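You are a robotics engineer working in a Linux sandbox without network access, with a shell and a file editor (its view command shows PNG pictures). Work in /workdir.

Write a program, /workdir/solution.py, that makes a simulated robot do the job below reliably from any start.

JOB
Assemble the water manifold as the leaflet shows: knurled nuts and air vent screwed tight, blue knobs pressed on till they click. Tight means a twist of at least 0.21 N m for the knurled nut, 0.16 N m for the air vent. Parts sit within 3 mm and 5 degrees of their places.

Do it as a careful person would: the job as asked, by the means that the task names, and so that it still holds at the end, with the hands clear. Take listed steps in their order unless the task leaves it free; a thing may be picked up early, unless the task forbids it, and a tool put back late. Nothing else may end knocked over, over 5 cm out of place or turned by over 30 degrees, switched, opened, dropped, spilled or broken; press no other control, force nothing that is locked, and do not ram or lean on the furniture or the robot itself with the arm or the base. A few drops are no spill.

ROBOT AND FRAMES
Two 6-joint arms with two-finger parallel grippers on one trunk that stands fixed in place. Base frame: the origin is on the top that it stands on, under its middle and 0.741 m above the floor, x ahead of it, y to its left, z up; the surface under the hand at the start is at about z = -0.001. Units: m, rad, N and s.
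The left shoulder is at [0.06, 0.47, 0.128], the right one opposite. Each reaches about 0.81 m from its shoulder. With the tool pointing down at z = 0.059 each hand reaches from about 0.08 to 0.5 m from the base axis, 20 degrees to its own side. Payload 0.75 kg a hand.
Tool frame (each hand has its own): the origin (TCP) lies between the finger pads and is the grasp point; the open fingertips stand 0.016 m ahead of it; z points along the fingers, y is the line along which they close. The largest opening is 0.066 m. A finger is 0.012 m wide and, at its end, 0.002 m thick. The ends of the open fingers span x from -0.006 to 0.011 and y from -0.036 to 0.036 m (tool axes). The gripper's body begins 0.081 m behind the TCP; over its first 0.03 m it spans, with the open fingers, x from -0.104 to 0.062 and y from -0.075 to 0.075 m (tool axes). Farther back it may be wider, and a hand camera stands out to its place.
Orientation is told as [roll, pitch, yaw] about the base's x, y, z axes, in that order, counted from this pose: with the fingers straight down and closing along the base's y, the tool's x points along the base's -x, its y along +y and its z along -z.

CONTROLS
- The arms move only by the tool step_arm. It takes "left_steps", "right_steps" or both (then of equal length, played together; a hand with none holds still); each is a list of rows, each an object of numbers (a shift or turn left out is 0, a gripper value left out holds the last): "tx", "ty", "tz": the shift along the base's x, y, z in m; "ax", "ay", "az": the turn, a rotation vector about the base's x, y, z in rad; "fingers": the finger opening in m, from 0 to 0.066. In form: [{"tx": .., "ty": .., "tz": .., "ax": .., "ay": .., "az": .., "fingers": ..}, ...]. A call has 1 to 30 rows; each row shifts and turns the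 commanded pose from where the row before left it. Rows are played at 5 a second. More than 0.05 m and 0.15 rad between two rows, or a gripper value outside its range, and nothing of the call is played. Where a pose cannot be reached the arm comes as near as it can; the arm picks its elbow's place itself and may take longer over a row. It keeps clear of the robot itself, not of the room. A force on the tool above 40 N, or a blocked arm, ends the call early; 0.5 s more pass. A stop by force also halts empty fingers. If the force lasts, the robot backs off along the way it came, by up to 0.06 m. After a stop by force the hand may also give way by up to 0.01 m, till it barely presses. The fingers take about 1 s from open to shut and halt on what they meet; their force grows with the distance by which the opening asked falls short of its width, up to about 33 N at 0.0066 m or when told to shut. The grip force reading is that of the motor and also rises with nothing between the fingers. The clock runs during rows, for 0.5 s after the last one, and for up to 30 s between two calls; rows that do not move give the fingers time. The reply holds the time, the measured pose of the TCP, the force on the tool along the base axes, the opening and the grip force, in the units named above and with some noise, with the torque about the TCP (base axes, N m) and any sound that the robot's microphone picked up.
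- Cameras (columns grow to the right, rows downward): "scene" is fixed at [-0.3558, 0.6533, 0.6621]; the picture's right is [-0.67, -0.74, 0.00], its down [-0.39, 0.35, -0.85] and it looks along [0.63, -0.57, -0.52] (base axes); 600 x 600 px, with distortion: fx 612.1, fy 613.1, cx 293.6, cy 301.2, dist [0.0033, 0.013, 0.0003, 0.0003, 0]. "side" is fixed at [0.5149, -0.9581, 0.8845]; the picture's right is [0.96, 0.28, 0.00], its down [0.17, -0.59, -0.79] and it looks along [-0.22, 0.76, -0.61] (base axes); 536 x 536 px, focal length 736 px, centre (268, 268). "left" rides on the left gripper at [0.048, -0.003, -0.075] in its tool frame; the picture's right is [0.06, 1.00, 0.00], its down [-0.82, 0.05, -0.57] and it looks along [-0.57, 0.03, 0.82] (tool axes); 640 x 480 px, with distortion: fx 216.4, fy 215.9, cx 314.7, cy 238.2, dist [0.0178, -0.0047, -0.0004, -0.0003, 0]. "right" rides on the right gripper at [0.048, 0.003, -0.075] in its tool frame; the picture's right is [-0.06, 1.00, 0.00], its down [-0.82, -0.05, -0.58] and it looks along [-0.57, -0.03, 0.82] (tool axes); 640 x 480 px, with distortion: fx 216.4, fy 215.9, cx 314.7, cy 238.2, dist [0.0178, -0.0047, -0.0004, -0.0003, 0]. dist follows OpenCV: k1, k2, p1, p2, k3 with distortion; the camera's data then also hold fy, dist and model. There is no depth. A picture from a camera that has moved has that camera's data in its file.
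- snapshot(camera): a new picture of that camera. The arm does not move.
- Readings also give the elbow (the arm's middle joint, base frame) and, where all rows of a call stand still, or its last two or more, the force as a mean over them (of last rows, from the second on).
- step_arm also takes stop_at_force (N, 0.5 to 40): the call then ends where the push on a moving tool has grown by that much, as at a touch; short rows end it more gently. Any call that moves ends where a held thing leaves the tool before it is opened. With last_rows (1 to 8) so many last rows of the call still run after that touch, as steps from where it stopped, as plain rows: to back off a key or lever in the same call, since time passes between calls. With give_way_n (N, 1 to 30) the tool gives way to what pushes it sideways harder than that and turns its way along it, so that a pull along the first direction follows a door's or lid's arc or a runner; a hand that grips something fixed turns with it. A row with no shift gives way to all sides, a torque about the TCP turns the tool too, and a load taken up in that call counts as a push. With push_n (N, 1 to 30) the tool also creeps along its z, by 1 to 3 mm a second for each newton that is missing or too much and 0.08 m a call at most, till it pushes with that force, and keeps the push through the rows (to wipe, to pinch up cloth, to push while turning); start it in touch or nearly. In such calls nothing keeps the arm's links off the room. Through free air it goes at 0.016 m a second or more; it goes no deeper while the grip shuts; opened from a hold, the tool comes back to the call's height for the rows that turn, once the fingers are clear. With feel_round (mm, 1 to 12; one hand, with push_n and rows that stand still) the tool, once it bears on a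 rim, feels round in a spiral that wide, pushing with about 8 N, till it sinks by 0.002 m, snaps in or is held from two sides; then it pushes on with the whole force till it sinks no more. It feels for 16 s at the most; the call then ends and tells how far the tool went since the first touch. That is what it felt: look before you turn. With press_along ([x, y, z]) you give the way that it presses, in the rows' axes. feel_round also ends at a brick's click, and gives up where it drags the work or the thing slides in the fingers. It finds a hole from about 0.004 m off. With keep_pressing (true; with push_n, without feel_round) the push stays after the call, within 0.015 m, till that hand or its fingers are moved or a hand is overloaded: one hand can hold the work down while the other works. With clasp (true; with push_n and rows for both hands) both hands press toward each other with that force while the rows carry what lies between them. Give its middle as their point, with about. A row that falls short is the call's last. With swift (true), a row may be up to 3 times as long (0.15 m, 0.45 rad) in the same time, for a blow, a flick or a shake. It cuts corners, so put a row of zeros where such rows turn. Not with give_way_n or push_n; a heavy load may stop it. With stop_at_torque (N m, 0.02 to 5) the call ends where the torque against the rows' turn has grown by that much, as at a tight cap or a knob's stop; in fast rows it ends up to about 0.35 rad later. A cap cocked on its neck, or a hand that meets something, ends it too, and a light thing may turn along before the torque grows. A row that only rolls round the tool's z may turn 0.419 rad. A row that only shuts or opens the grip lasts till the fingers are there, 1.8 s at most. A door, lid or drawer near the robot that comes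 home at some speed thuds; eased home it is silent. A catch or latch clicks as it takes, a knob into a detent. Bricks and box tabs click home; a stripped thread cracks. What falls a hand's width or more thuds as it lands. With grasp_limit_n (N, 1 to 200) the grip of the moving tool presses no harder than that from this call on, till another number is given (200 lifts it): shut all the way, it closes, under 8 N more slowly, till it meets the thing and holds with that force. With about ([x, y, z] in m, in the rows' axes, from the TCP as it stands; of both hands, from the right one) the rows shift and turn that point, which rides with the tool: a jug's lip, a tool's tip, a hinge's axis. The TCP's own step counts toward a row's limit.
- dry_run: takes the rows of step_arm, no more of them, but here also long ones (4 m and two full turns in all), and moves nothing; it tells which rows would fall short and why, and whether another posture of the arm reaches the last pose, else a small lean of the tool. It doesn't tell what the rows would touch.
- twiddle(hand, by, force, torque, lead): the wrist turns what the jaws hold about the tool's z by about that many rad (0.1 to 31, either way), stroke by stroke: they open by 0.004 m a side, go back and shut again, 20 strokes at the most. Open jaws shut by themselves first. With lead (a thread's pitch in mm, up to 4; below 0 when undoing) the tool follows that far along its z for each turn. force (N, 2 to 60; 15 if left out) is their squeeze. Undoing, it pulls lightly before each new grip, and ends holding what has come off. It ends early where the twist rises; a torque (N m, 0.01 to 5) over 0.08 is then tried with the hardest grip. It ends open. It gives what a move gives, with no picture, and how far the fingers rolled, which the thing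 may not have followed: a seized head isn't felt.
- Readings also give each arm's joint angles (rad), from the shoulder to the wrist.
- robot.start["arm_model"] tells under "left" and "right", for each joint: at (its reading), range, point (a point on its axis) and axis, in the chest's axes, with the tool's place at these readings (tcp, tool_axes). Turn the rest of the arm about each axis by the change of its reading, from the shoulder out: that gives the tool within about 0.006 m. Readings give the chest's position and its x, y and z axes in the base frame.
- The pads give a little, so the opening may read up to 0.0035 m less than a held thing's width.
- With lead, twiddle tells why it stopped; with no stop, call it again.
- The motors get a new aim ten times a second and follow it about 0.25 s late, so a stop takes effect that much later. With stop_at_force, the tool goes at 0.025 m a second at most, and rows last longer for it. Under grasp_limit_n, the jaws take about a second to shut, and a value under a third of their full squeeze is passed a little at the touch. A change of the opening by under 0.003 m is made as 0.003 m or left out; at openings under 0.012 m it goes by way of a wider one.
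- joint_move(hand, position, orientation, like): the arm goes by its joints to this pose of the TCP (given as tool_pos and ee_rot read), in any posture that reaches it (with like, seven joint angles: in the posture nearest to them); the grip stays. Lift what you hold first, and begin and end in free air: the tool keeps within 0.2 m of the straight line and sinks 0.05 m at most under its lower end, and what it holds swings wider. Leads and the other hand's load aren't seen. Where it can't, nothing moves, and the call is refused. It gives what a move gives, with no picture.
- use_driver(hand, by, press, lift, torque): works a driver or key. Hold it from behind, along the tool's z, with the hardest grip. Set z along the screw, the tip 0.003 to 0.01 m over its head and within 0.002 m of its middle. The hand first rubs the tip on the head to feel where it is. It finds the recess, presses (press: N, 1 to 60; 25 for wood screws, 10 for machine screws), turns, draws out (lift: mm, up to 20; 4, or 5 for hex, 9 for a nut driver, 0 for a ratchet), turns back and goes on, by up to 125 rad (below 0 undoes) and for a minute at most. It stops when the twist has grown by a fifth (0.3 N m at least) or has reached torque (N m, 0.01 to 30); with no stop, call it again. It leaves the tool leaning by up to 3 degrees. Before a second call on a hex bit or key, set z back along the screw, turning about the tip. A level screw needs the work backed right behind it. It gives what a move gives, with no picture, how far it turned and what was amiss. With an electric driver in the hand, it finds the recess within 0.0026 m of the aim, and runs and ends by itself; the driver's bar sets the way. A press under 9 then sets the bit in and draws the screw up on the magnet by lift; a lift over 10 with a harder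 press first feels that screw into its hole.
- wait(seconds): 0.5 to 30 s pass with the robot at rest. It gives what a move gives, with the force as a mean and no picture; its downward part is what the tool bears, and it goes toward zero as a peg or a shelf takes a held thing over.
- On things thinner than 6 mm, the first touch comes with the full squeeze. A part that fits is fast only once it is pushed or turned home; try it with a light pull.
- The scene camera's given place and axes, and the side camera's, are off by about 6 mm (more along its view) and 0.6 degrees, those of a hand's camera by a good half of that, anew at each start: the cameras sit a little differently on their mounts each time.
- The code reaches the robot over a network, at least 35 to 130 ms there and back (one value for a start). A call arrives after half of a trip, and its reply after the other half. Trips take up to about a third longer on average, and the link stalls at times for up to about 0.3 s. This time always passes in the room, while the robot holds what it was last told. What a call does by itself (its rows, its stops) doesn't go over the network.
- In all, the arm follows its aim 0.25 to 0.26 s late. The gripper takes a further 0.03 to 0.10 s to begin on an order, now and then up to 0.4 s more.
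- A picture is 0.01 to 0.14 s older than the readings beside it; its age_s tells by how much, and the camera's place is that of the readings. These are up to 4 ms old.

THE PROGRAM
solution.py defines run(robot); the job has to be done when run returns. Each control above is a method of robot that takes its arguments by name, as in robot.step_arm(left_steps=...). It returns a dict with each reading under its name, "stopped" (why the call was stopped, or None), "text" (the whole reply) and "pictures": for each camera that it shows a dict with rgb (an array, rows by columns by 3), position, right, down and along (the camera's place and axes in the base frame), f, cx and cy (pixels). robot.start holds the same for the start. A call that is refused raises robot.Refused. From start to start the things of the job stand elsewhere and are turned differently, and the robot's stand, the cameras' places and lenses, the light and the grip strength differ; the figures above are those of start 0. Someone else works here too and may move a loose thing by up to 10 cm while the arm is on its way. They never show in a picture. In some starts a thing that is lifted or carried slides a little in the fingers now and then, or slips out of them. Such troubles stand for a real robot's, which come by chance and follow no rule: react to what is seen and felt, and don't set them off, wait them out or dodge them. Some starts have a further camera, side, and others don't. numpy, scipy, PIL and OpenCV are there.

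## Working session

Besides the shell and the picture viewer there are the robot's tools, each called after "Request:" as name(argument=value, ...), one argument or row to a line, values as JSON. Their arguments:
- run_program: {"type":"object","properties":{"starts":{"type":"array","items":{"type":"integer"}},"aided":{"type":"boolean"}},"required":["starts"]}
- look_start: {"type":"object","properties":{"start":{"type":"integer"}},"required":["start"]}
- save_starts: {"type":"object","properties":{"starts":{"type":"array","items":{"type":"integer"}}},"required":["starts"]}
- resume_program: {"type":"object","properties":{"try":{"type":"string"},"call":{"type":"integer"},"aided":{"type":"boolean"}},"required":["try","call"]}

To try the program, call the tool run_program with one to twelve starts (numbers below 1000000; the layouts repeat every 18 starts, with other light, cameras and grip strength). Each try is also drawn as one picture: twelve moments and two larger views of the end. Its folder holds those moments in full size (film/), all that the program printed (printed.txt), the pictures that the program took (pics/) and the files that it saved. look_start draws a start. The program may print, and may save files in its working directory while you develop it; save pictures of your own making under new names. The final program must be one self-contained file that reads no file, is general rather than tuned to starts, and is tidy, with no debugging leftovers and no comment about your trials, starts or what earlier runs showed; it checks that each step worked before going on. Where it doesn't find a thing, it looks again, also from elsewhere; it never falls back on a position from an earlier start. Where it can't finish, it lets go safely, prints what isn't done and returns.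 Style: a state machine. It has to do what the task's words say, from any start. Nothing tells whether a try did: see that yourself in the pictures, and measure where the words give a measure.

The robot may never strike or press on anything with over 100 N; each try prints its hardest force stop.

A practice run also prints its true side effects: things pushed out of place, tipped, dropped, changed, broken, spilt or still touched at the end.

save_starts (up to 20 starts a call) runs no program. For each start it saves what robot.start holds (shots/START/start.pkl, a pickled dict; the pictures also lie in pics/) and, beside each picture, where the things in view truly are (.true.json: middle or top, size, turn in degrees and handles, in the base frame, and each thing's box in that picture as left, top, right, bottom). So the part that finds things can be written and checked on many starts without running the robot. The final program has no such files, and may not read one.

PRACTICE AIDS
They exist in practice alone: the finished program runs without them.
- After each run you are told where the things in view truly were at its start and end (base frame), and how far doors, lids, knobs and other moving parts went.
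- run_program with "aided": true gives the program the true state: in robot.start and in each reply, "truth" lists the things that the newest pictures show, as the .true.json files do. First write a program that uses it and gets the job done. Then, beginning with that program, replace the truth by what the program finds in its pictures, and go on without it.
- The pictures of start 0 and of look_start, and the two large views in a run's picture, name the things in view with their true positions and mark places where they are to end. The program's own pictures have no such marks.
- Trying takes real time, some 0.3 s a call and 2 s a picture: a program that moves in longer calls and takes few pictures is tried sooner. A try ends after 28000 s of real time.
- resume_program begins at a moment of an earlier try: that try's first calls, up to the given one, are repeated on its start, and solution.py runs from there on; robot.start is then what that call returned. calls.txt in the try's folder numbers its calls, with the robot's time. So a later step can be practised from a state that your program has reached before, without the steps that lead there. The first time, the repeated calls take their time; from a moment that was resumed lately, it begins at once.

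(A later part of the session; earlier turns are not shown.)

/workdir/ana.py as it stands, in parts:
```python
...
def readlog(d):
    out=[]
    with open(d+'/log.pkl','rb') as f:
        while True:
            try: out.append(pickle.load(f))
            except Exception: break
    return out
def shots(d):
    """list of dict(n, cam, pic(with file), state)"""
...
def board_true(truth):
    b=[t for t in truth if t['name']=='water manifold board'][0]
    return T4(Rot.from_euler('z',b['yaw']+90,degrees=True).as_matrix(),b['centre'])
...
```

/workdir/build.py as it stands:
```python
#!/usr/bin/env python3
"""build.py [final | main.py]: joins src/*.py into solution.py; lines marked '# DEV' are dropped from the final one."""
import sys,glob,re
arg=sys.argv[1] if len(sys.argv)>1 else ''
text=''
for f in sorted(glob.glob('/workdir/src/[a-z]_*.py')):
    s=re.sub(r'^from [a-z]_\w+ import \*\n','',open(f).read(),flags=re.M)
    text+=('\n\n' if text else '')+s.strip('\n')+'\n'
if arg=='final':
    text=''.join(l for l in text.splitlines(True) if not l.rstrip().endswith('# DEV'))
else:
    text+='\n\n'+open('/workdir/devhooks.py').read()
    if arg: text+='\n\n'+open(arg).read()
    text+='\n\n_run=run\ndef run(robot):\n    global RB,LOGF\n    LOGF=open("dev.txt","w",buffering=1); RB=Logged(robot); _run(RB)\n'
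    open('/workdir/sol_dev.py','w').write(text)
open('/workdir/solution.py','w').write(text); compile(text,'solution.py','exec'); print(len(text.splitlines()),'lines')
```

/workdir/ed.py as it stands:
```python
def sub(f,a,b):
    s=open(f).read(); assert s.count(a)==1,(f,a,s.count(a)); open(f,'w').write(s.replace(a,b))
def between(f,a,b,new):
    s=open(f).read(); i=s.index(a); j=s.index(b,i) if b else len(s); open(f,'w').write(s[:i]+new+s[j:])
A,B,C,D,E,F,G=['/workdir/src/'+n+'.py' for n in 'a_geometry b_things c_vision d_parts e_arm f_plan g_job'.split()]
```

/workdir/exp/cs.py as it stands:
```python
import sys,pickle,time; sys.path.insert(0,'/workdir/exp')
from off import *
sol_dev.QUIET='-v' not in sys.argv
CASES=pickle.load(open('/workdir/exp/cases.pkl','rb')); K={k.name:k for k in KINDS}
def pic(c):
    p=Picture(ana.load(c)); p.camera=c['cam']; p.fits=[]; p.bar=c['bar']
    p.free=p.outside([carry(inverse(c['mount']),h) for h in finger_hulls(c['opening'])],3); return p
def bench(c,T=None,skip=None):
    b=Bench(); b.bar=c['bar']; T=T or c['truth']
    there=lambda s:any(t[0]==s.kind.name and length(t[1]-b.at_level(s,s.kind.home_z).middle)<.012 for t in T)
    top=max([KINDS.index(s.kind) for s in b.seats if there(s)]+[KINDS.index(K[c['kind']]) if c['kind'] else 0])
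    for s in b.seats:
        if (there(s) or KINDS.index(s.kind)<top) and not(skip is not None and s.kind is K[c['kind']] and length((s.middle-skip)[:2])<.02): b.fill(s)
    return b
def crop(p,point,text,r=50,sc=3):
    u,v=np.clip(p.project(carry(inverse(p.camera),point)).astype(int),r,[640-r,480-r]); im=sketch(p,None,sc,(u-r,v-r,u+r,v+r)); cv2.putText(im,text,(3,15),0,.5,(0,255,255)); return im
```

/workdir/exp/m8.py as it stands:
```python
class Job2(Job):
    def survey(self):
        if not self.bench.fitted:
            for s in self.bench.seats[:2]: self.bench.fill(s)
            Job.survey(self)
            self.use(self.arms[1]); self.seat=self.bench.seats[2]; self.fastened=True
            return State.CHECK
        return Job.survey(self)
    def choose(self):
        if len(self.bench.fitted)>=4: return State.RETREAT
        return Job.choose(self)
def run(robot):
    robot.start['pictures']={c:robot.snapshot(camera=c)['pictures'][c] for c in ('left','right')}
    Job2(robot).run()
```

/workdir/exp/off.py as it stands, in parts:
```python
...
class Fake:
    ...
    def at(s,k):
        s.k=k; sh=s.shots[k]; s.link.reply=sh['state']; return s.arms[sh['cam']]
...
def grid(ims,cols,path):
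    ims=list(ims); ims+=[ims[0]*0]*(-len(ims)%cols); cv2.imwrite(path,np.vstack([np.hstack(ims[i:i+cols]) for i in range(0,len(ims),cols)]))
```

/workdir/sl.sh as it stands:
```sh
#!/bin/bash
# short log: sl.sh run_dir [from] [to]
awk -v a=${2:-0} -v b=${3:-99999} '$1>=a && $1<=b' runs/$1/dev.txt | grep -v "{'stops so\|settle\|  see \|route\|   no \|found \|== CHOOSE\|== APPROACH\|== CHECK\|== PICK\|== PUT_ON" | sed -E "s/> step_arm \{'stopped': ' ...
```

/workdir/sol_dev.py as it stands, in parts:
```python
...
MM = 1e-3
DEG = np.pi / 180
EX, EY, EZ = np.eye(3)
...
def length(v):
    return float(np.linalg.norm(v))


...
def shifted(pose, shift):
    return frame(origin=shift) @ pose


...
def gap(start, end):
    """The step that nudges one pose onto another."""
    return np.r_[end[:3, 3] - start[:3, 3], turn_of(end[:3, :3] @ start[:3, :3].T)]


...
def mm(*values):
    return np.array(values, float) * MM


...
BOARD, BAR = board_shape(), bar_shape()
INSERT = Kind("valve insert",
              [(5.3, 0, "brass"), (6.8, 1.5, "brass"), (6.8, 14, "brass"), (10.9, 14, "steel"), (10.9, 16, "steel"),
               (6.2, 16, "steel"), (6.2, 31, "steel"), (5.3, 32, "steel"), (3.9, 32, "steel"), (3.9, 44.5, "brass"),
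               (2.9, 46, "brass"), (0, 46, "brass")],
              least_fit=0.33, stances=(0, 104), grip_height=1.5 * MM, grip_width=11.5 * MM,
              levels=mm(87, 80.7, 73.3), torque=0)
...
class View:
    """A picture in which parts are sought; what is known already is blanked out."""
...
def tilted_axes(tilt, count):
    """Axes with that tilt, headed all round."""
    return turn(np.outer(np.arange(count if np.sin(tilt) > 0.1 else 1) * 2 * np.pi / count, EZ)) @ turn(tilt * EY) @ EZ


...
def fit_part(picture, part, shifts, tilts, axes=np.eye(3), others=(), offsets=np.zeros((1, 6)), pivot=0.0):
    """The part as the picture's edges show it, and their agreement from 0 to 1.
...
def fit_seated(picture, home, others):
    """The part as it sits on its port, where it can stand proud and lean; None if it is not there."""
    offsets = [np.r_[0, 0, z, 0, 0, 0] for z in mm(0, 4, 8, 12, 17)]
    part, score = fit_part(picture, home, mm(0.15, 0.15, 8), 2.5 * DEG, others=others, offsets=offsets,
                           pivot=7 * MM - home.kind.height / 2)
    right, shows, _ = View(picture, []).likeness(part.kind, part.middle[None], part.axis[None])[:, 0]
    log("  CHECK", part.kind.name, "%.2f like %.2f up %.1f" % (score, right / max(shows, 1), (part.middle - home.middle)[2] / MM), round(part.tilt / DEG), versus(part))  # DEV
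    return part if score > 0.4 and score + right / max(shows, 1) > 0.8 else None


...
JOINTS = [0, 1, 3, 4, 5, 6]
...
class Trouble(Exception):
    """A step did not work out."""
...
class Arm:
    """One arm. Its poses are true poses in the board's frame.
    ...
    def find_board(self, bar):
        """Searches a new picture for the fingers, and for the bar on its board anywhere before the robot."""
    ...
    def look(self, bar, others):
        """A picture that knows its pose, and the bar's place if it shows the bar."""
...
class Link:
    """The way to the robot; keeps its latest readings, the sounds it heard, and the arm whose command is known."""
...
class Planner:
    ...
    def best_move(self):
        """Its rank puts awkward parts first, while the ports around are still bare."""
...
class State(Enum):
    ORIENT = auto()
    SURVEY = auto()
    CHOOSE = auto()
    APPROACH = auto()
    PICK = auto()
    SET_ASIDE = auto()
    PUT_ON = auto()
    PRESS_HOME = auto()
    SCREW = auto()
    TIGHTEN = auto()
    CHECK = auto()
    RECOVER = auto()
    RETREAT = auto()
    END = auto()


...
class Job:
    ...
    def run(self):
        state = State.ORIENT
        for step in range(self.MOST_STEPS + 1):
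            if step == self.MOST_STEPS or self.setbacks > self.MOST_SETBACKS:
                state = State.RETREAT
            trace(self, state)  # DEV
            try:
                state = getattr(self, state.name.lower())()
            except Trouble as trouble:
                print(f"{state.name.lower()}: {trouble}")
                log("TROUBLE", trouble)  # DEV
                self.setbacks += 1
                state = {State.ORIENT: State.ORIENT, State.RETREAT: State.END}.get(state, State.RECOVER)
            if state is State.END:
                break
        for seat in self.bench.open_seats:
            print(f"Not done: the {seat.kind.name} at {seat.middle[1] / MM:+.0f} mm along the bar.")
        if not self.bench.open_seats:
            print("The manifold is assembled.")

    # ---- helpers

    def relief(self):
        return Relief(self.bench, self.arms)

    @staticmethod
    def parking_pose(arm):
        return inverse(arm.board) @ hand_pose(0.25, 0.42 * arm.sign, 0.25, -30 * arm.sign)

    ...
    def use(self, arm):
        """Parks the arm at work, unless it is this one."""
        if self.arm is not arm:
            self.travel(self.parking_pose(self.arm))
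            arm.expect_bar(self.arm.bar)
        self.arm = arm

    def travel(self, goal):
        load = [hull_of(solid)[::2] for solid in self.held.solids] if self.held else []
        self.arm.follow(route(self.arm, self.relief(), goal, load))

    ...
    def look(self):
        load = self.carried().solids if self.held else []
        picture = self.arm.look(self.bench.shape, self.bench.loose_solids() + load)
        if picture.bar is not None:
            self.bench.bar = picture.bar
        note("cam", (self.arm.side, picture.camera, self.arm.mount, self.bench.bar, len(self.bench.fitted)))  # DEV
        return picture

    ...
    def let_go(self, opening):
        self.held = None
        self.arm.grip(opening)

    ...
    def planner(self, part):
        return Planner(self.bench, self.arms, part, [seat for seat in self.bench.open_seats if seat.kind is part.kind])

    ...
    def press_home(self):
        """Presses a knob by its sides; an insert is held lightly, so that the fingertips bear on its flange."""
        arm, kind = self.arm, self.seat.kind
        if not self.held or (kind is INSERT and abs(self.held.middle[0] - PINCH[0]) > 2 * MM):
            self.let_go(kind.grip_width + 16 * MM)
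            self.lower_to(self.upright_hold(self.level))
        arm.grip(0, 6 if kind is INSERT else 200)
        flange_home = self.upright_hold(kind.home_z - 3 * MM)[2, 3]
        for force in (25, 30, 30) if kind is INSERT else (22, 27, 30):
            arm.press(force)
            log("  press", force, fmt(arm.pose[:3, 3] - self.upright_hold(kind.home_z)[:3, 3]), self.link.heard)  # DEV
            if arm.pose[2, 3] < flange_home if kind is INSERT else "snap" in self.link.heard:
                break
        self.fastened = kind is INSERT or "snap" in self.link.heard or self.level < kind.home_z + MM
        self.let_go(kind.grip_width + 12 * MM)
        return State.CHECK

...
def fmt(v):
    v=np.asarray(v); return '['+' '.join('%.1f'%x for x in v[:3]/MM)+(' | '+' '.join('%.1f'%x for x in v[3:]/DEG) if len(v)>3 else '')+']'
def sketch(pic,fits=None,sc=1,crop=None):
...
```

```bash
cd /workdir && cat exp/b5.py; cat exp/mk.py
```

```text
# seated check benchmark
from cs import *
import re
R={}; ims=[]; LAST=[]
sol_dev.log=lambda *a:LAST.append(' '.join(map(str,a)))
def test(p,b,s,c,name):
    home=b.at_level(s,s.kind.home_z); p.fits=[]; got=fit_seated(p,home,b.fixed_solids)
    e,q,up,tilt=map(float,re.search(r'([\d.]+) like (\S+) up (\S+) (\d+)',LAST[-1]).groups())
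    T=[t for t in c['truth'] if t[0]==s.kind.name and length(t[1]-home.middle)<.02]
    R.setdefault((s.kind.name,bool(T)),[]).append((e,q)+((up-(T[0][1]-home.middle)[2]/MM,tilt-T[0][2]) if T else ()))
    if bool(got)!=bool(T) or T and abs(up-(T[0][1]-home.middle)[2]/MM)>2.7:
        print(name,LAST[-1],'|',T and (fmt(T[0][1]-home.middle),T[0][2])); ims.append(crop(p,home.middle,name))
for c in CASES:
    name='%s:%d'%(c['run'].replace('_start','_'),c['n'])
    if c['tag']!='check': continue
    kind=K[c['kind']]; tool=c['cam']@inverse(c['mount']); p=pic(c)
    at=carry(inverse(c['bar']),tool[:3,3]); b=bench(c,skip=at)
    s=min([s for s in b.seats if s.kind is kind],key=lambda s:length((s.middle-at)[:2])); test(p,b,s,c,name)
    if any(t[0]==kind.name and length(t[1]-b.at_level(s,kind.home_z).middle)<.004 for t in c['truth']):
        b.fill(s); nxt={INSERT:NUT,NUT:KNOB}.get(kind)
        for o in b.open_seats:
            if o.kind is nxt and length((o.middle-s.middle)[:2])<.01 or o.kind in(kind,VENT) and length((o.middle-s.middle)[:2])<.065: test(p,b,o,c,name)
for k,v in sorted(R.items()): print(k,len(v),np.percentile(v,[0,5,50,95,100],axis=0).T.round(2).tolist())
if ims: grid(ims[:15],5,'/workdir/v/a.png')
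# caches hover / check / survey cases of runs in exp/cases.pkl
import sys,glob,re,pickle,os; sys.path.insert(0,'/workdir/exp')
from off import *
out=pickle.load(open('exp/cases.pkl','rb')) if os.path.exists('exp/cases.pkl') else []
have={c['run'] for c in out}
for d in sorted(sum([glob.glob('runs/'+a+'*') for a in sys.argv[1:]],[])):
    if d[5:] in have: continue
    notes={n:data for n,name,tag,data in ana.readlog(d) if name=='note' and tag=='cam'}
    start,shots=ana.shots(d); tags={}; state=None; group=0; prior=kind=None
    if not start.get('truth'): continue
    if os.path.exists(d+'/dev.txt'):
      for l in open(d+'/dev.txt'):
        w=l.split()
        if len(w)<3 or not w[0].isdigit(): continue
        n=int(w[0])
        if w[1]=='==': state=w[2]; group=n
        if w[1] in('move','instead'):
            m=re.search(r'(move|instead) \w (.{6}) \[(.*?)\] t(\d+)',l); kind=[k.name for k in KINDS if k.name[-6:]==m.group(2)][0]; prior=np.array(m.group(3).split(),float)*MM
        if w[1].startswith('again'): tags[n]=('hover',kind,prior,n)
        if w[1]=='CHECK': tags[n]=('check',w[2]+' '+w[3],None,n)
        if w[1]=='see' and state=='SURVEY': tags[n]=('survey',None,None,group)
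    B=ana.board_true(start['truth'])
    for s in shots:
        n=s['n']
        if d[5:8]=='016' and n in notes: tags[n]=('survey',None,None,0)
        if n in notes and n in tags and s['truth']:
            side,cam,mount=notes[n][:3]
            out.append(dict(run=d[5:],n=n,tag=tags[n][0],kind=tags[n][1],prior=tags[n][2],group=tags[n][3],cam=cam,mount=mount,bar=notes[n][3] if len(notes[n])>3 else np.eye(4),pic=s['pic'],file=s['file'],opening=s['state'][side+'_width'],
              truth=[(t['name'],carry(inverse(B),t['centre']),t.get('tilt') or 0,t.get('yaw')) for t in s['truth'] if t['name'] in [k.name for k in KINDS]]))
pickle.dump(out,open('exp/cases.pkl','wb'))
from collections import Counter; print(Counter((c['tag'],c['kind']) for c in out))
```

```bash
cd /workdir && python3 - <<'E'
from ed import *
sub('exp/mk.py',"    if not start.get('truth'): continue\n","    boards=[T for T in [start.get('truth')]+[s['truth'] for s in shots] if any(t['name']=='water manifold board' for t in T or [])]\n    if not boards: continue\n")
sub('exp/mk.py',"B=ana.board_true(start['truth'])","B=ana.board_true(boards[0])")
sub('exp/b5.py',"T and abs(up-(T[0][1]-home.middle)[2]/MM)>2.7:","T and (abs(up-(T[0][1]-home.middle)[2]/MM)>2.7 or tilt>3 or T[0][2]>3):")
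E
OMP_NUM_THREADS=1 python3 exp/mk.py 023 025 && cd exp && time OMP_NUM_THREADS=1 python3 b5.py | cut -c1-200 | head -50
```

```text
Counter({('survey', None): 559, ('hover', 'valve insert'): 148, ('hover', 'knurled nut'): 147, ('check', 'valve insert'): 126, ('hover', 'valve knob'): 111, ('check', 'knurled nut'): 100, ('check', 'valve knob'): 76, ('check', 'air vent'): 36, ('hover', 'air vent'): 23})[ WARN:0@0.238] global loadsave.cpp:275 findDecoder imread_('runs/018_start18/pics/057_left.png'): can't open/read file: check file path/integrity
Traceback (most recent call last):
  File "/workdir/exp/b5.py", line 16, in <module>
    kind=K[c['kind']]; tool=c['cam']@inverse(c['mount']); p=pic(c)
                                                            ~~~^^^
  File "/workdir/exp/cs.py", line 6, in pic
    p=Picture(ana.load(c)); p.camera=c['cam']; p.fits=[]; p.bar=c['bar']
              ~~~~~~~~^^^
  File "/workdir/ana.py", line 24, in load
    p=dict(s['pic']); p['rgb']=cv2.imread(s['file'])[:,:,::-1].copy(); return p
                               ~~~~~~~~~~~~~~~~~~~~~^^^^^^^^^^
TypeError: 'NoneType' object is not subscriptable

real	0m0.488s
user	0m0.450s
sys	0m0.040s
```

```bash
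cd /workdir && for d in runs/*; do echo -n "${d:5}:$(ls $d/pics 2>/dev/null | grep -c png) "; done; echo; ls runs/018_start18 runs/018_start18/pics; du -sh runs; df -h /workdir | tail -1
```

```text
002_start10:4 003_start0:7 004_start0:77 004_start10:77 004_start2:77 005_start1:4 006_start13:30 006_start14:26 006_start2:30 007_start0:16 008_start0:55 009_start5:10 010_start5:0 011_start5:67 012_start0:28 012_start1:12 012_start16:24 012_start4:29 012_start5:24 013_start0:4 014_start0:4 015_start2:20 015_start5:20 016_start18:16 016_start20:16 016_start21:16 016_start23:16 016_start24:16 016_start28:16 016_start29:16 016_start30:16 016_start31:16 016_start32:16 017_start18:26 017_start21:66 017_start23:33 018_start18:75 018_start20:39 018_start23:48 018_start29:41 019_start29:0 020_start29:0 021_start36:62 021_start38:75 021_start40:69 021_start41:90 021_start43:62 021_start48:57 022_start1:52 022_start10:75 022_start11:95 022_start13:58 022_start41:89 022_start6:84 022_start8:76 022_start9:59 023_start39:40 023_start42:68 023_start47:66 023_start50:70 023_start51:25 023_start52:66 023_start53:55 023_start56:67 023_start59:57 023_start66:58 024_start51:0 025_start51:67 
runs/018_start18:
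calls.txt
dbg
dev.txt
film
film.png
log.pkl
pics
printed.txt
solution.py

runs/018_start18/pics:
000_left.json
000_left.png
000_right.json
000_right.png
000_scene.json
000_scene.png
000_side.json
000_side.png
006_right.json
006_right.png
010_left.json
010_left.png
013_left.json
013_left.png
016_left.json
016_left.png
018_left.json
018_left.png
023_right.json
023_right.png
025_right.json
025_right.png
028_right.json
028_right.png
033_left.json
033_left.png
047_left.json
047_left.png
049_left.json
049_left.png
057_left.json
057_left.png
076_left.json
076_left.png
077_left.json
077_left.png
080_left.json
080_left.png
094_left.json
094_left.png
106_left.json
106_left.png
109_left.json
109_left.png
122_left.json
122_left.png
134_left.json
134_left.png
138_left.json
138_left.png
153_left.json
153_left.png
155_left.json
155_left.png
157_left.json
157_left.png
161_right.json
161_right.png
163_right.json
163_right.png
165_right.json
165_right.png
170_left.json
170_left.png
185_left.json
185_left.png
187_left.json
187_left.png
189_left.json
189_left.png
194_right.json
194_right.png
196_right.json
196_right.png
198_right.json
198_right.png
203_left.json
203_left.png
217_left.json
217_left.png
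219_left.json
219_left.png
221_left.json
221_left.png
225_right.json
225_right.png
227_right.json
227_right.png
229_right.json
229_right.png
234_left.json
234_left.png
236_left.json
236_left.png
250_left.json
250_left.png
252_left.json
252_left.png
254_left.json
254_left.png
259_right.json
259_right.png
261_right.json
261_right.png
263_right.json
263_right.png
269_left.json
269_left.png
278_left.json
278_left.png
291_right.json
291_right.png
295_right.json
295_right.png
298_right.json
298_right.png
301_right.json
301_right.png
305_right.json
305_right.png
307_right.json
307_right.png
309_right.json
309_right.png
313_left.json
313_left.png
315_left.json
315_left.png
317_left.json
317_left.png
322_right.json
322_right.png
340_right.json
340_right.png
342_right.json
342_right.png
344_right.json
344_right.png
347_left.json
347_left.png
349_left.json
349_left.png
351_left.json
351_left.png
356_right.json
356_right.png
374_right.json
374_right.png
376_right.json
376_right.png
1.6G	runs
/dev/vda        252G  3.1G   79G   4% /
```

```bash
cd /workdir && time OMP_NUM_THREADS=1 python3 exp/b5.py | cut -c1-200 | head -50
```

```text
021_36:163   CHECK valve insert 0.68 like 0.44 up 2.3 2  | ('[0.6 1.1 -0.4]', 0)
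021_38:80   CHECK valve insert 0.72 like 0.40 up 2.5 1  | ('[1.2 -0.5 -0.5]', 1)
022_10:50   CHECK valve insert 0.67 like 0.44 up 7.2 3  | ('[2.1 0.9 4.8]', 5)
022_11:75   CHECK valve insert 0.66 like 0.42 up 8.1 8  | ('[2.3 -3.0 5.7]', 9)
022_13:48   CHECK valve insert 0.77 like 0.47 up 6.3 4  | ('[-2.0 -0.0 6.8]', 4)
022_8:121   CHECK valve insert 0.74 like 0.46 up 5.3 3  | ('[0.7 0.2 3.7]', 4)
023_42:52   CHECK valve insert 0.75 like 0.36 up 5.5 5  | ('[-1.6 1.3 4.4]', 4)
023_42:125   CHECK valve insert 0.65 like 0.37 up 3.5 2  | ('[-0.6 -0.1 -0.4]', 1)
023_50:171   CHECK valve insert 0.66 like 0.38 up 2.8 2  | ('[0.2 0.5 -0.4]', 0)
023_52:307   CHECK knurled nut 0.43 like 0.37 up 3.4 3  | []
025_51:38   CHECK valve insert 0.32 like -0.08 up -2.0 1  | ('[-1.5 -3.4 5.7]', 11)
025_51:40   CHECK valve insert 0.62 like 0.45 up 0.1 7  | ('[-1.8 -3.1 5.7]', 11)
025_51:57   CHECK valve insert 0.65 like 0.47 up 1.0 7  | ('[-1.5 -3.6 5.4]', 11)
025_51:73   CHECK valve insert 0.64 like 0.45 up -0.0 5  | ('[-1.4 -2.4 5.7]', 11)
025_51:92   CHECK valve insert 0.58 like 0.46 up -1.0 5  | ('[-1.4 -2.5 5.5]', 10)
('air vent', False) 49 [[0.1, 0.1, 0.14, 0.19, 0.23], [-1.47, -1.39, -1.14, -0.73, -0.67]]
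('air vent', True) 36 [[0.73, 0.76, 0.83, 0.87, 0.88], [0.33, 0.37, 0.42, 0.48, 0.49], [-1.21, -0.77, -0.07, 0.93, 1.32], [0.0, 0.0, 0.0, 0.25, 1.0]]
('knurled nut', False) 185 [[0.17, 0.19, 0.28, 0.37, 0.43], [-0.36, 0.04, 0.16, 0.28, 0.8]]
('knurled nut', True) 99 [[0.7, 0.75, 0.81, 0.88, 0.89], [0.42, 0.44, 0.61, 0.78, 0.79], [-0.74, -0.59, 0.29, 1.24, 1.98], [0.0, 0.0, 1.0, 1.0, 2.0]]
('valve insert', False) 84 [[0.14, 0.19, 0.24, 0.42, 0.54], [-0.92, -0.89, -0.75, -0.45, -0.11]]
('valve insert', True) 124 [[0.32, 0.64, 0.72, 0.77, 0.8], [-0.08, 0.35, 0.41, 0.47, 0.48], [-7.66, -1.14, 0.68, 2.44, 3.85], [-10.0, -1.0, 0.0, 1.0, 2.0]]
('valve knob', False) 155 [[0.11, 0.13, 0.18, 0.28, 0.33], [-0.99, -0.82, -0.63, -0.43, -0.34]]
('valve knob', True) 76 [[0.49, 0.6, 0.75, 0.84, 0.86], [0.36, 0.45, 0.74, 0.87, 0.9], [-1.09, -0.8, 0.21, 1.12, 1.38], [0.0, 1.0, 1.0, 2.0, 2.0]]
real	1m7.386s
user	1m4.526s
sys	0m2.653s
```

```bash
cd /workdir && python3 - <<'E'
from ed import *
between(D,"    offsets = [np.r_[0, 0, z, 0, 0, 0] for z in mm(0, 4, 8, 12, 17)]","    right, shows, _ = View(picture, [])","""    pivot = 7 * MM - home.kind.height / 2
    upright = [np.r_[0, 0, z, 0, 0, 0] for z in mm(0, 4, 8, 12, 17)]
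    cocked = [np.r_[np.cross(pivot * EZ, tip) + 6 * MM * EZ, tip] for tip in 10 * DEG * tilted_axes(90 * DEG, 8)]
    part, score = fit_part(picture, home, mm(0.15, 0.15, 8), 5 * DEG, others=others, offsets=upright + cocked,
                           pivot=pivot)
""")
sub(D,"part if score > 0.4 and score + right","part if score > 0.45 and score + right")
E
python3 build.py; time OMP_NUM_THREADS=1 python3 exp/b5.py | cut -c1-200 | head -50
```

```text
1919 lines
021_36:163   CHECK valve insert 0.68 like 0.44 up 2.4 2  | ('[0.6 1.1 -0.4]', 0)
021_36:163   CHECK knurled nut 0.55 like 0.30 up -15.2 18  | []
021_38:80   CHECK valve insert 0.72 like 0.40 up 2.5 1  | ('[1.2 -0.5 -0.5]', 1)
021_43:157   CHECK knurled nut 0.59 like 0.34 up -15.4 17  | []
022_10:50   CHECK valve insert 0.68 like 0.44 up 6.9 4  | ('[2.1 0.9 4.8]', 5)
022_11:75   CHECK valve insert 0.67 like 0.43 up 7.2 9  | ('[2.3 -3.0 5.7]', 9)
022_13:48   CHECK valve insert 0.77 like 0.47 up 6.5 5  | ('[-2.0 -0.0 6.8]', 4)
022_8:121   CHECK valve insert 0.74 like 0.46 up 5.1 3  | ('[0.7 0.2 3.7]', 4)
022_8:121   CHECK knurled nut 0.46 like 0.34 up -15.0 15  | []
023_42:52   CHECK valve insert 0.75 like 0.36 up 5.5 5  | ('[-1.6 1.3 4.4]', 4)
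023_50:171   CHECK valve insert 0.66 like 0.38 up 2.9 2  | ('[0.2 0.5 -0.4]', 0)
023_52:307   CHECK knurled nut 0.45 like 0.39 up 2.9 4  | []
025_51:38   CHECK valve insert 0.62 like 0.44 up 5.6 12  | ('[-1.5 -3.4 5.7]', 11)
025_51:40   CHECK valve insert 0.75 like 0.42 up 3.2 11  | ('[-1.8 -3.1 5.7]', 11)
025_51:57   CHECK valve insert 0.75 like 0.44 up 3.2 10  | ('[-1.5 -3.6 5.4]', 11)
025_51:73   CHECK valve insert 0.74 like 0.42 up 3.2 10  | ('[-1.4 -2.4 5.7]', 11)
025_51:92   CHECK valve insert 0.73 like 0.45 up 4.0 10  | ('[-1.4 -2.5 5.5]', 10)
('air vent', False) 49 [[0.11, 0.12, 0.15, 0.23, 0.28], [-1.47, -1.35, -1.12, -0.71, -0.54]]
('air vent', True) 36 [[0.73, 0.76, 0.83, 0.87, 0.89], [0.33, 0.37, 0.42, 0.48, 0.49], [-1.21, -0.81, -0.07, 0.93, 1.32], [0.0, 0.0, 0.0, 0.25, 1.0]]
('knurled nut', False) 185 [[0.2, 0.23, 0.32, 0.42, 0.59], [-0.11, 0.04, 0.17, 0.31, 0.81]]
('knurled nut', True) 99 [[0.7, 0.76, 0.82, 0.88, 0.89], [0.42, 0.45, 0.61, 0.78, 0.8], [-0.74, -0.59, 0.31, 1.23, 1.98], [0.0, 0.0, 1.0, 2.0, 2.0]]
('valve insert', False) 84 [[0.16, 0.2, 0.27, 0.45, 0.54], [-0.95, -0.84, -0.7, -0.42, -0.11]]
('valve insert', True) 124 [[0.62, 0.65, 0.72, 0.77, 0.79], [0.32, 0.35, 0.41, 0.46, 0.48], [-2.47, -0.91, 0.56, 2.43, 3.33], [-1.0, -1.0, 0.0, 1.0, 2.0]]
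('valve knob', False) 155 [[0.13, 0.15, 0.21, 0.29, 0.36], [-0.99, -0.82, -0.64, -0.44, -0.4]]
('valve knob', True) 76 [[0.49, 0.6, 0.75, 0.84, 0.86], [0.36, 0.46, 0.74, 0.87, 0.9], [-1.09, -0.8, 0.21, 1.12, 1.38], [0.0, 1.0, 1.0, 2.0, 2.0]]
real	1m50.853s
user	1m48.749s
sys	0m2.289s
```

```bash
cd /workdir && python3 - <<'E'
from ed import *
sub(D,"""    return part if score > 0.45 and score + right / max(shows, 1) > 0.8 else None
""","""    sunk = part.middle[2] < home.middle[2] - 4 * MM
    return part if score > 0.46 and score + right / max(shows, 1) > 0.8 and not sunk else None
""")
sub(G,"    CHECK = auto()\n","    CHECK = auto()\n    TAKE_OFF = auto()\n")
sub(G,"""        self.fastened = kind is INSERT or "snap" in self.link.heard or self.level < kind.home_z + MM
        self.let_go(kind.grip_width + 12 * MM)
""","""        self.fastened = kind is INSERT or "snap" in self.link.heard or self.level < kind.home_z + MM
        self.let_go(max(arm.opening, kind.grip_width) + 12 * MM)
""")
sub(G,"""        self.setbacks += 1
        return State.SCREW if kind.torque else State.PRESS_HOME
""","""        self.setbacks += 1
        if kind.torque:
            return State.SCREW
        if part.tilt < 7 * DEG or (kind is INSERT and not self.fastened):
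            return State.PRESS_HOME
        bench.loose.append(part)
        return State.TAKE_OFF

    def take_off(self):
        \"\"\"Goes for a part that has jammed at a slant, to lift it off and put it on anew.\"\"\"
        self.move = self.planner(self.bench.loose[-1]).best_move()
        if not self.move:
            raise Trouble(f"the jammed {self.bench.loose.pop().kind.name} is out of reach")
        self.use(self.move.arm)
        self.travel(shifted(self.move.grasp, 40 * MM * EZ))
        return State.PICK
""")
E
python3 build.py exp/m8.py
```

```text
1951 lines
```

Request:
resume_program(
  try="023_start51",
  call=123,
  aided=true,
)

```text
start 51: the program ran to its end; ended at 975 s after 286 calls; force stops 0; side effects: none; picture: runs/026_start51/film.png
truly, at the start (base frame, m): valve insert middle [0.036, 0.072, 0.006], turned 78.0 degrees; valve insert middle [0.112, 0.161, 0.028], turned -140.0 degrees; valve insert middle [0.223, 0.165, 0.028], turned -103.0 degrees; valve insert middle [0.302, 0.062, 0.028], turned 36.0 degrees; knurled nut middle [0.294, 0.139, 0.013], turned -103.0 degrees; valve knob middle [0.031, -0.301, 0.015], turned 175.0 degrees; knurled nut middle [0.313, -0.014, 0.013], turned 24.0 degrees; valve knob middle [0.178, -0.341, 0.015], turned -74.0 degrees; knurled nut middle [0.362, 0.123, 0.013], turned -103.0 degrees; valve knob middle [0.309, -0.344, 0.013], turned -147.0 degrees; knurled nut middle [0.408, 0.076, 0.01], turned -177.0 degrees; valve knob middle [0.267, -0.173, 0.015], turned -142.0 degrees; air vent middle [0.235, -0.35, 0.032], turned -103.0 degrees; teal t-shirt middle [0.448, -0.326, 0.029], its own corners (two of the hem, then the upper outer ends) [[0.526, -0.339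, -0.001], [0.454, -0.331, -0.001], [0.421, -0.219, -0.002], [0.484, -0.413, -0.002]], the middle of its top edge [0.371, -0.285, 0.002], 20% lying open; folded teal t-shirt middle [0.349, -0.594, 0.032], turned 78.0 degrees; folded teal t-shirt middle [0.349, -0.589, 0.011], turned 76.0 degrees
truly, at the end (base frame, m): valve insert middle [0.12, -0.155, 0.079], turned -14.0 degrees; valve insert middle [0.16, 0.02, 0.079], turned -72.0 degrees; valve insert middle [0.147, -0.039, 0.079], turned -54.0 degrees; valve insert middle [0.131, -0.1, 0.084], turned 163.0 degrees; knurled nut middle [0.294, 0.139, 0.013], turned -103.0 degrees; valve knob middle [0.031, -0.302, 0.015], turned 175.0 degrees; knurled nut middle [0.313, -0.014, 0.013], turned 24.0 degrees; valve knob middle [0.178, -0.342, 0.015], turned -74.0 degrees; knurled nut middle [0.362, 0.123, 0.013], turned -103.0 degrees; valve knob middle [0.31, -0.344, 0.013], turned -146.0 degrees; knurled nut middle [0.408, 0.076, 0.01], turned -177.0 degrees; valve knob middle [0.267, -0.173, 0.015], turned -142.0 degrees; air vent middle [0.235, -0.35, 0.032], turned -103.0 degrees; folded teal t-shirt middle [0.349, -0.594, 0.032], turned 78.0 degrees; teal t-shirt middle [0.448, -0.326, 0.029], its own corners (two of the hem, then the upper outer ends) [[0.526, -0.339, -0.001], [0.454, -0.331, -0.001], [0.421, -0.219, -0.002], [0.484, -0.413, -0.002]], the middle of its top edge [0.371, -0.285, 0.002], 20% lying open; folded teal t-shirt middle [0.349, -0.589, 0.011], turned 76.0 degrees
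survey: the bar is not where it was
check: the valve insert is not on its port
choose: no valve insert is in reach
choose: no valve insert is in sight
choose: no valve insert is in reach
choose: no valve insert is in sight
choose: no valve insert is in reach
choose: no valve insert is in sight
choose: no valve insert is in sight
choose: no valve insert is in sight
choose: no valve insert is in sight
Not done: the valve insert at -20 mm along the bar.
Not done: the knurled nut at +100 mm along the bar.
Not done: the knurled nut at +40 mm along the bar.
Not done: the knurled nut at -20 mm along the bar.
Not done: the knurled nut at -80 mm along the bar.
Not done: the air vent at -136 mm along the bar.
Not done: the valve knob at +100 mm along the bar.
Not done: the valve knob at +40 mm along the bar.
Not done: the valve knob at -20 mm along the bar.
Not done: the valve knob at -80 mm along the bar.
```

```bash
cd /workdir && awk '$1<=30' runs/026_start51/dev.txt | cut -c1-110 | head -50;  W=150 ./sl.sh 026_start51 30 160 | head -70
```

```text
2 == ORIENT t256 real 5 cpu 0
7   see right bar 0.44 n 196 [-6.6 10.1 7.6 | 4.4 0.2 1.6]
7   see right bar 0.32 n 137 [-9.9 -2.5 4.9 | 0.9 1.5 2.4]
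7   see right bar 0.25 n 113 [-6.8 3.0 11.2 | 3.0 1.5 1.7]
9   see right bar 0.65 n 334 [-6.9 12.7 -4.4 | 3.1 1.2 0.9]
9   see right board 0.94 n 214 [0.2 0.8 -0.0 | 0.3 0.1 -0.0]
13   see left bar 0.22 n 78 [-0.0 6.1 2.2 | 2.4 -0.3 0.3]
13   see left bar 0.18 n 82 [-7.9 4.7 2.5 | 2.0 2.2 1.7]
13   see left bar 0.29 n 78 [-3.6 -12.3 10.9 | 0.3 0.2 -0.6]
15   see left bar 0.43 n 180 [-5.8 6.9 1.0 | 1.8 1.0 0.7]
15   see left bar 0.39 n 149 [-1.6 1.8 4.8 | 0.9 -0.2 0.2]
15   see left bar 0.41 n 175 [-1.8 -2.8 12.0 | 0.9 -0.7 -0.3]
17   see left bar 0.30 n 80 [-8.6 -11.7 -8.1 | -1.9 2.4 0.2]
17   see left bar 0.31 n 105 [-0.1 -1.6 4.2 | -0.2 0.3 -0.2]
17   see left bar 0.28 n 76 [-0.6 -1.2 -4.9 | -0.1 -0.4 -2.5]
19   see left bar 0.68 n 185 [-19.3 11.4 -9.4 | 5.3 -4.1 -1.8]
19   see left board 0.96 n 142 [-0.4 -1.2 -0.2 | 0.2 -0.0 -0.1]
19 == SURVEY t291 real 43 cpu 9
19   route 11 crowd 0
21   see left bar 0.25 n 129 [0.6 2.0 -1.0 | 0.0 0.1 -0.2]
21   see left board 0.85 n 95 [5.1 10.2 1.9 | -0.3 0.6 0.4]
22   see left bar 0.38 n 215 [4.0 -1.4 -0.1 | -0.1 0.6 -0.6]
22   see left board 0.85 n 95 [0.6 0.2 -1.1 | 0.1 0.1 0.0]
22   route 6 crowd 0
24   see left bar 0.72 n 338 [-14.7 -1.0 0.8 | -0.2 -0.7 1.3]
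24 TROUBLE the bar is not where it was
24 == RECOVER t298 real 51 cpu 10
25 == SURVEY t300 real 52 cpu 10
25   route 11 crowd 0
27   see left bar 0.73 n 372 [2.4 -1.8 -0.7 | 0.1 0.1 0.1]
27   see left board 0.91 n 141 [2.7 -1.0 1.3 | -0.0 0.2 0.1]
27   route 10 crowd 0
29   see left bar 0.63 n 222 [-0.3 -0.9 -0.5 | 0.1 -0.1 -0.0]
29   see left board 0.92 n 168 [0.7 -1.4 1.8 | 0.1 -0.1 -0.2]
29   route 17 crowd 0
39 move l insert [-202.5 124.4 0.9] t104 -> ASIDE [27.5 80.0 8.9] cost 27.7 pitch -90 lean 26/14 open 24
45 again q 0.64 e 0.71 shows 1.00 err[-0.7 -4.0 0.2] t104/104
55 width 11.5 33.0 [5.1 -1.9 16.6]
56 == SET_ASIDE t376 real 119 cpu 22
59 heldfit 0.49
59 held 0.49 [5.4 0.1 14.2] change [0.3 0.1 -2.4] -0.9 err[1.2 0.3 -2.4] t103/104
66 move r insert [35.0 160.0 8.9] t104 -> seat -80 cost 12.1 pitch 67 lean 37/67 open 29
71 again q 0.59 e 0.55 shows 1.00 err[1.5 -1.5 0.0] t105/104
78 width 11.5 32.6 [1.2 0.4 14.7]
82 heldfit 0.42
82 held 0.39 [0.1 -0.6 21.0] change [-1.1 -0.6 6.3] 11.8 err[5.9 1.8 -2.0] t12/0
84 heldfit 0.48
84 held 0.48 [-0.1 -0.7 21.4] change [-0.2 -0.0 0.4] 0.3 err[6.2 2.0 -3.5] t0/12
88 proud [-0.9 1.3 2.7] [-0.6 -1.1 12.6]
89 > SANK [-0.0098, 0.0036, -0.0132]
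90 proud [-10.9 2.7 -10.6] [ 1.2 -2.8 0.2]
96 CHECK valve insert 0.42 like -0.57 up -1.7 5 (no truth)
98 CHECK valve insert 0.41 like -0.65 up -0.3 8 (no truth)
98 TROUBLE the valve insert is not on its port
98 == RECOVER t479 real 249 cpu 27
99 == SURVEY t480 real 249 cpu 27
115 move r insert [-235.1 -58.7 0.8] t104 -> seat -80 cost 12.1 pitch 67 lean 37/67 open 29
122 again q 0.58 e 0.58 shows 1.00 err[-2.4 1.1 -0.9] t105/104
128 width 11.5 32.9 [-0.3 -0.2 13.9]
133 heldfit 0.41
133 held 0.41 [-0.1 0.4 13.8] change [0.2 0.4 -0.1] 2.9 err[-1.6 -0.6 1.5] t3/1
137 proud [-0.8 -0.1 5.0] [-4.8 -2.8 15.6]
138 > FELT [-0.0026, -0.0003, -0.006]}
139 proud [-3.4 -0.2 -0.5] [-0.6 -2.2 1.8]
145 CHECK valve insert 0.65 like 0.42 up 5.9 5 err[-0.3 -0.4 -1.5] t5/4
145 == PRESS_HOME t616 real 417 cpu 42
155 press 25 [0.9 0.4 -3.0] 
160 CHECK valve insert 0.56 like 0.33 up 0.5 1 err[-0.6 -0.1 -0.6] t1/0
160 TROUBLE no valve insert is in reach
160 == RECOVER t636 real 449 cpu 44
```

```bash
cd /workdir && cat > exp/f3.py <<'E'
import sys,glob; sys.path.insert(0,'exp')
from off import *
d='runs/026_start51'
L=ana.readlog(d); st=L[0][3]
F=Fake.__new__(Fake); F.start,F.shots=ana.shots(d)
F.start['pictures']={s['cam']:dict(s['pic'],rgb=np.zeros((9,9,3),np.uint8)) for s in F.shots[:2]}
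F.link=Link(F); F.arms={h:Arm(F.link,h) for h in('left','right')}
ims=[]
_p=F.link.picture
def pic(c):
    global P; P=_p(c); return P
F.link.picture=pic
for k in range(2,9):
    arm=F.at(k)
    if k<8: print(k,arm.find_board(BAR))
    else: arm.look(BAR,[])
    print(np.round(arm.errors[:6]/DEG,1),fmt(gap(np.eye(4),arm.board)))
    if k>3: ims.append(sketch(P,[max(P.fits,key=lambda f:f.count)] if k<7 else None))
grid(ims[1:],2,'v/a.png')
B=[ana.board_true(s['truth']) for s in F.shots if any(t['name']=='water manifold board' for t in s['truth'])][0]; print(fmt(gap(np.eye(4),B)))
E
python3 build.py; OMP_NUM_THREADS=1 python3 exp/f3.py | head -50
```

```text
1935 lines
  see right bar 0.44 n 196 [-6.6 10.1 7.6 | 4.4 0.2 1.6]
  see right bar 0.32 n 137 [-9.9 -2.5 4.9 | 0.9 1.5 2.4]
  see right bar 0.25 n 113 [-6.8 3.0 11.2 | 3.0 1.5 1.7]
2 False
[-0. -0. -0. -0. -0. -0.] [-0.0 -0.0 -0.0 | -0.0 -0.0 -0.0]
  see right bar 0.65 n 334 [-6.9 12.7 -4.4 | 3.1 1.2 0.9]
  see right board 0.94 n 214 [0.2 0.8 -0.0 | 0.3 0.1 -0.0]
3 True
[ 0.3  0.3  0.1 -3.6 -0.3  0.5] [211.1 -98.0 3.0 | 0.0 0.0 -13.6]
  see left bar 0.22 n 78 [-0.0 6.1 2.2 | 2.4 -0.3 0.3]
  see left bar 0.18 n 82 [-7.9 4.7 2.5 | 2.0 2.2 1.7]
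  see left bar 0.29 n 78 [-3.6 -12.3 10.9 | 0.3 0.2 -0.6]
4 False
[0. 0. 0. 0. 0. 0.] [0.0 0.0 0.0 | 0.0 0.0 0.0]
  see left bar 0.43 n 180 [-5.8 6.9 1.0 | 1.8 1.0 0.7]
  see left bar 0.39 n 149 [-1.6 1.8 4.8 | 0.9 -0.2 0.2]
  see left bar 0.41 n 175 [-1.8 -2.8 12.0 | 0.9 -0.7 -0.3]
5 False
[0. 0. 0. 0. 0. 0.] [0.0 0.0 0.0 | 0.0 0.0 0.0]
  see left bar 0.30 n 80 [-8.6 -11.7 -8.1 | -1.9 2.4 0.2]
  see left bar 0.31 n 105 [-0.1 -1.6 4.2 | -0.2 0.3 -0.2]
  see left bar 0.28 n 76 [-0.6 -1.2 -4.9 | -0.1 -0.4 -2.5]
6 False
[0. 0. 0. 0. 0. 0.] [0.0 0.0 0.0 | 0.0 0.0 0.0]
  see left bar 0.68 n 185 [-19.3 11.4 -9.4 | 5.3 -4.1 -1.8]
  see left board 0.96 n 142 [-0.4 -1.2 -0.2 | 0.2 -0.0 -0.1]
7 True
[ 0.3  0.4  0.4 -6.6  1.5  0.4] [190.4 -80.9 5.5 | -0.0 0.0 -18.1]
  see left bar 0.25 n 103 [-0.1 1.9 -0.8 | 0.0 0.2 -0.2]
  see left board 0.85 n 95 [5.1 10.2 1.9 | -0.3 0.6 0.4]
[ 0.8  2.1  0.1 -6.  -0.2  5.2] [207.5 -92.9 -2.1 | -0.0 -0.0 -13.8]
[206.0 -93.0 5.0 | 0.0 0.0 -13.0]
```

View /workdir/v/a.png

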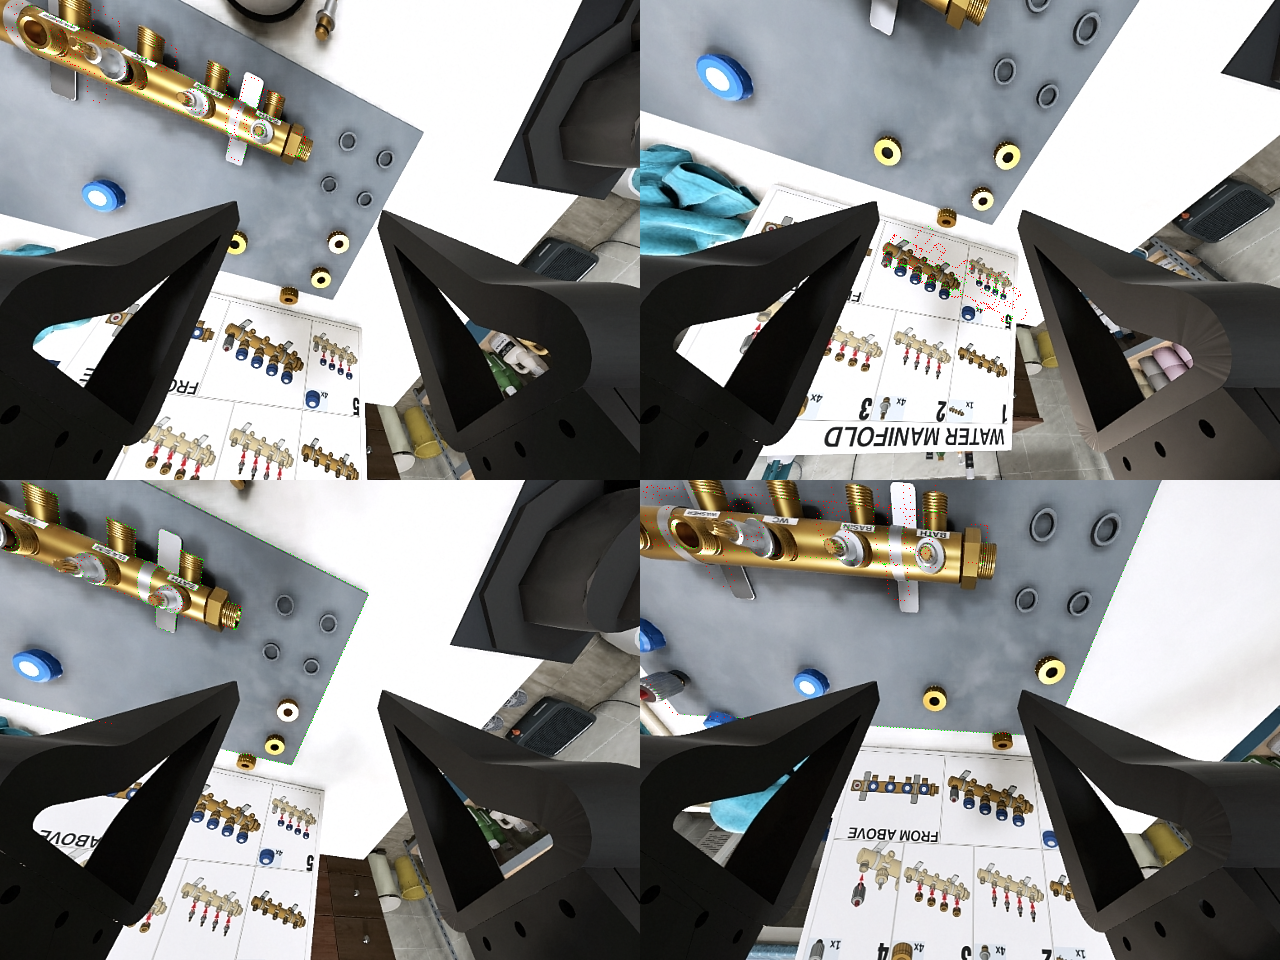

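```bash
cd /workdir && cat > exp/b6.py <<'E'
"""orient stress test: extra joint errors; b6.py sigma_deg"""
from off import *
import glob,time,copy as cp
sol_dev.QUIET=True
sig=float(sys.argv[1]); rng=np.random.default_rng(0); seen=set(); N=np.zeros(4,int); t0=time.time(); E=[]
for d in sorted(glob.glob('runs/02[1-3]_start*'),reverse=True):
    if len(sys.argv)>2 and not any(a in d for a in sys.argv[2:]): continue
    F=Fake(d); notes={n:data for n,name,tag,data in ana.readlog(d) if name=='note' and tag=='cam'}
    if not notes: continue
    for side in ('left','right'):
        first=[k for k,s in enumerate(F.shots) if s['cam']==side and s['n']<min(notes)]
        later=[k for k,s in enumerate(F.shots) if s['cam']==side and s['n'] in notes][:3]
        delta=np.r_[0,0,0,0,rng.normal(0,sig*DEG,3)]
        def at(k):
            arm=F.at(k); F.link.reply=dict(F.link.reply); F.link.reply[side+'_joint angles']=np.array(F.link.reply[side+'_joint angles'])+delta; return arm
        ok=False
        for k in first[-1:]:
            ok=at(k).find_board(BAR)
        arm=F.arms[side]; N[0]+=1; res=[]
        if ok:
            N[1]+=1
            for k in later:
                p=at(k).look(BAR,[]); g=gap(p.camera,notes[F.shots[k]['n']][1]); res.append((p.bar is not None,round(length(g[:3])/MM,1)))
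            N[2]+=res[0][0]; N[3]+=res[-1][1]<2.5 and length(arm.errors[18:20])<2.5*MM; E.append(arm.errors[:6]+delta[JOINTS])
        if not ok or not res[0][0] or res[-1][1]>2.5 or length(arm.errors[18:20])>2.5*MM: print(d[5:],side,ok,res,np.round(delta[4:]/DEG,1),np.round(arm.errors[:6]/DEG,1),fmt(arm.errors[18:]),flush=True)
print(N,'%.0f s'%(time.time()-t0),np.std(E,0)/DEG,np.abs(E).max(0)/DEG)
E
OMP_NUM_THREADS=1 timeout 550 python3 exp/b6.py 2.5 | head -40
```

```text
023_start66 left True [(False, 0.7), (True, 0.4), (False, 0.7)] [ 0.3 -0.3  1.6] [-0.3 -0.5  0.4  1.3  0.7 -2.5] [-0.2 0.1 0.1]
023_start59 right True [(False, 12.3), (True, 11.9), (False, 13.6)] [-3.2 -1.6  0.1] [-0.8 -0.4  1.5  9.4 -0.2  3.2] [1.3 1.0 -0.6]
023_start51 left True [(False, 0.8), (False, 3.5), (True, 1.2)] [-2.5 -0.5 -0.4] [ 2.   0.8  0.3 -3.4  1.9  6.8] [-0.9 -0.2 1.4]
023_start47 right True [(False, 0.8), (True, 0.8), (False, 0.6)] [-0.8  3.6  4.9] [-0.9 -0.8  0.5  1.3 -4.  -8.5] [0.0 0.3 1.0]
022_start8 left True [(False, 0.8), (True, 0.2), (False, 0.3)] [-1.1 -2.9  4.3] [-0.4 -0.9  0.7  2.4  1.9 -2.3] [0.1 0.1 0.2]
022_start41 right True [(False, 4.7), (True, 5.0), (False, 3.6)] [-3.3 -1.7  2.3] [-3.1  1.  -0.9  9.5  0.3 -2. ] [2.5 0.4 -5.3]
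022_start11 right True [(False, 1.5), (True, 0.7), (False, 0.5)] [ 3.2 -1.9  4.2] [-0.6 -0.6  0.7 -2.6  1.1 -8.1] [-0.3 0.2 1.0]
022_start1 left True [(False, 1.9), (True, 2.9), (False, 2.2)] [ 0.4 -1.5 -3.4] [ 1.   0.2  0.8 -9.3  0.5  6.8] [-0.5 -0.9 -0.7]
022_start1 right True [(False, 0.4), (True, 0.4), (False, 0.1)] [-3.5  1.3  2.5] [-0.7 -0.6 -0.1  3.4 -1.7 -3.1] [-0.1 0.1 1.1]
021_start48 left True [(False, 0.9), (True, 0.3), (False, 0.6)] [-0.4 -2.7  2.2] [-0.6 -0.7  0.5  2.2  3.1 -3. ] [-0.3 -0.0 0.2]
021_start43 left True [(False, 3.2), (True, 1.9), (False, 1.6)] [-5.6  1.  -1.5] [-1.1 -1.9  1.7  8.7 -2.9  1. ] [-0.4 -0.5 -0.9]
021_start41 right True [(False, 6.1), (True, 5.7), (False, 4.1)] [1.8 2.1 2.9] [-2.1  0.8 -0.7  4.7 -3.4 -2.7] [2.8 0.6 2.3]
[46 46 34 43] 58 s [0.7656 0.5492 0.484  3.1046 1.2679 2.3699] [3.0698 1.8569 1.7303 8.9197 3.0589 6.4064]
```

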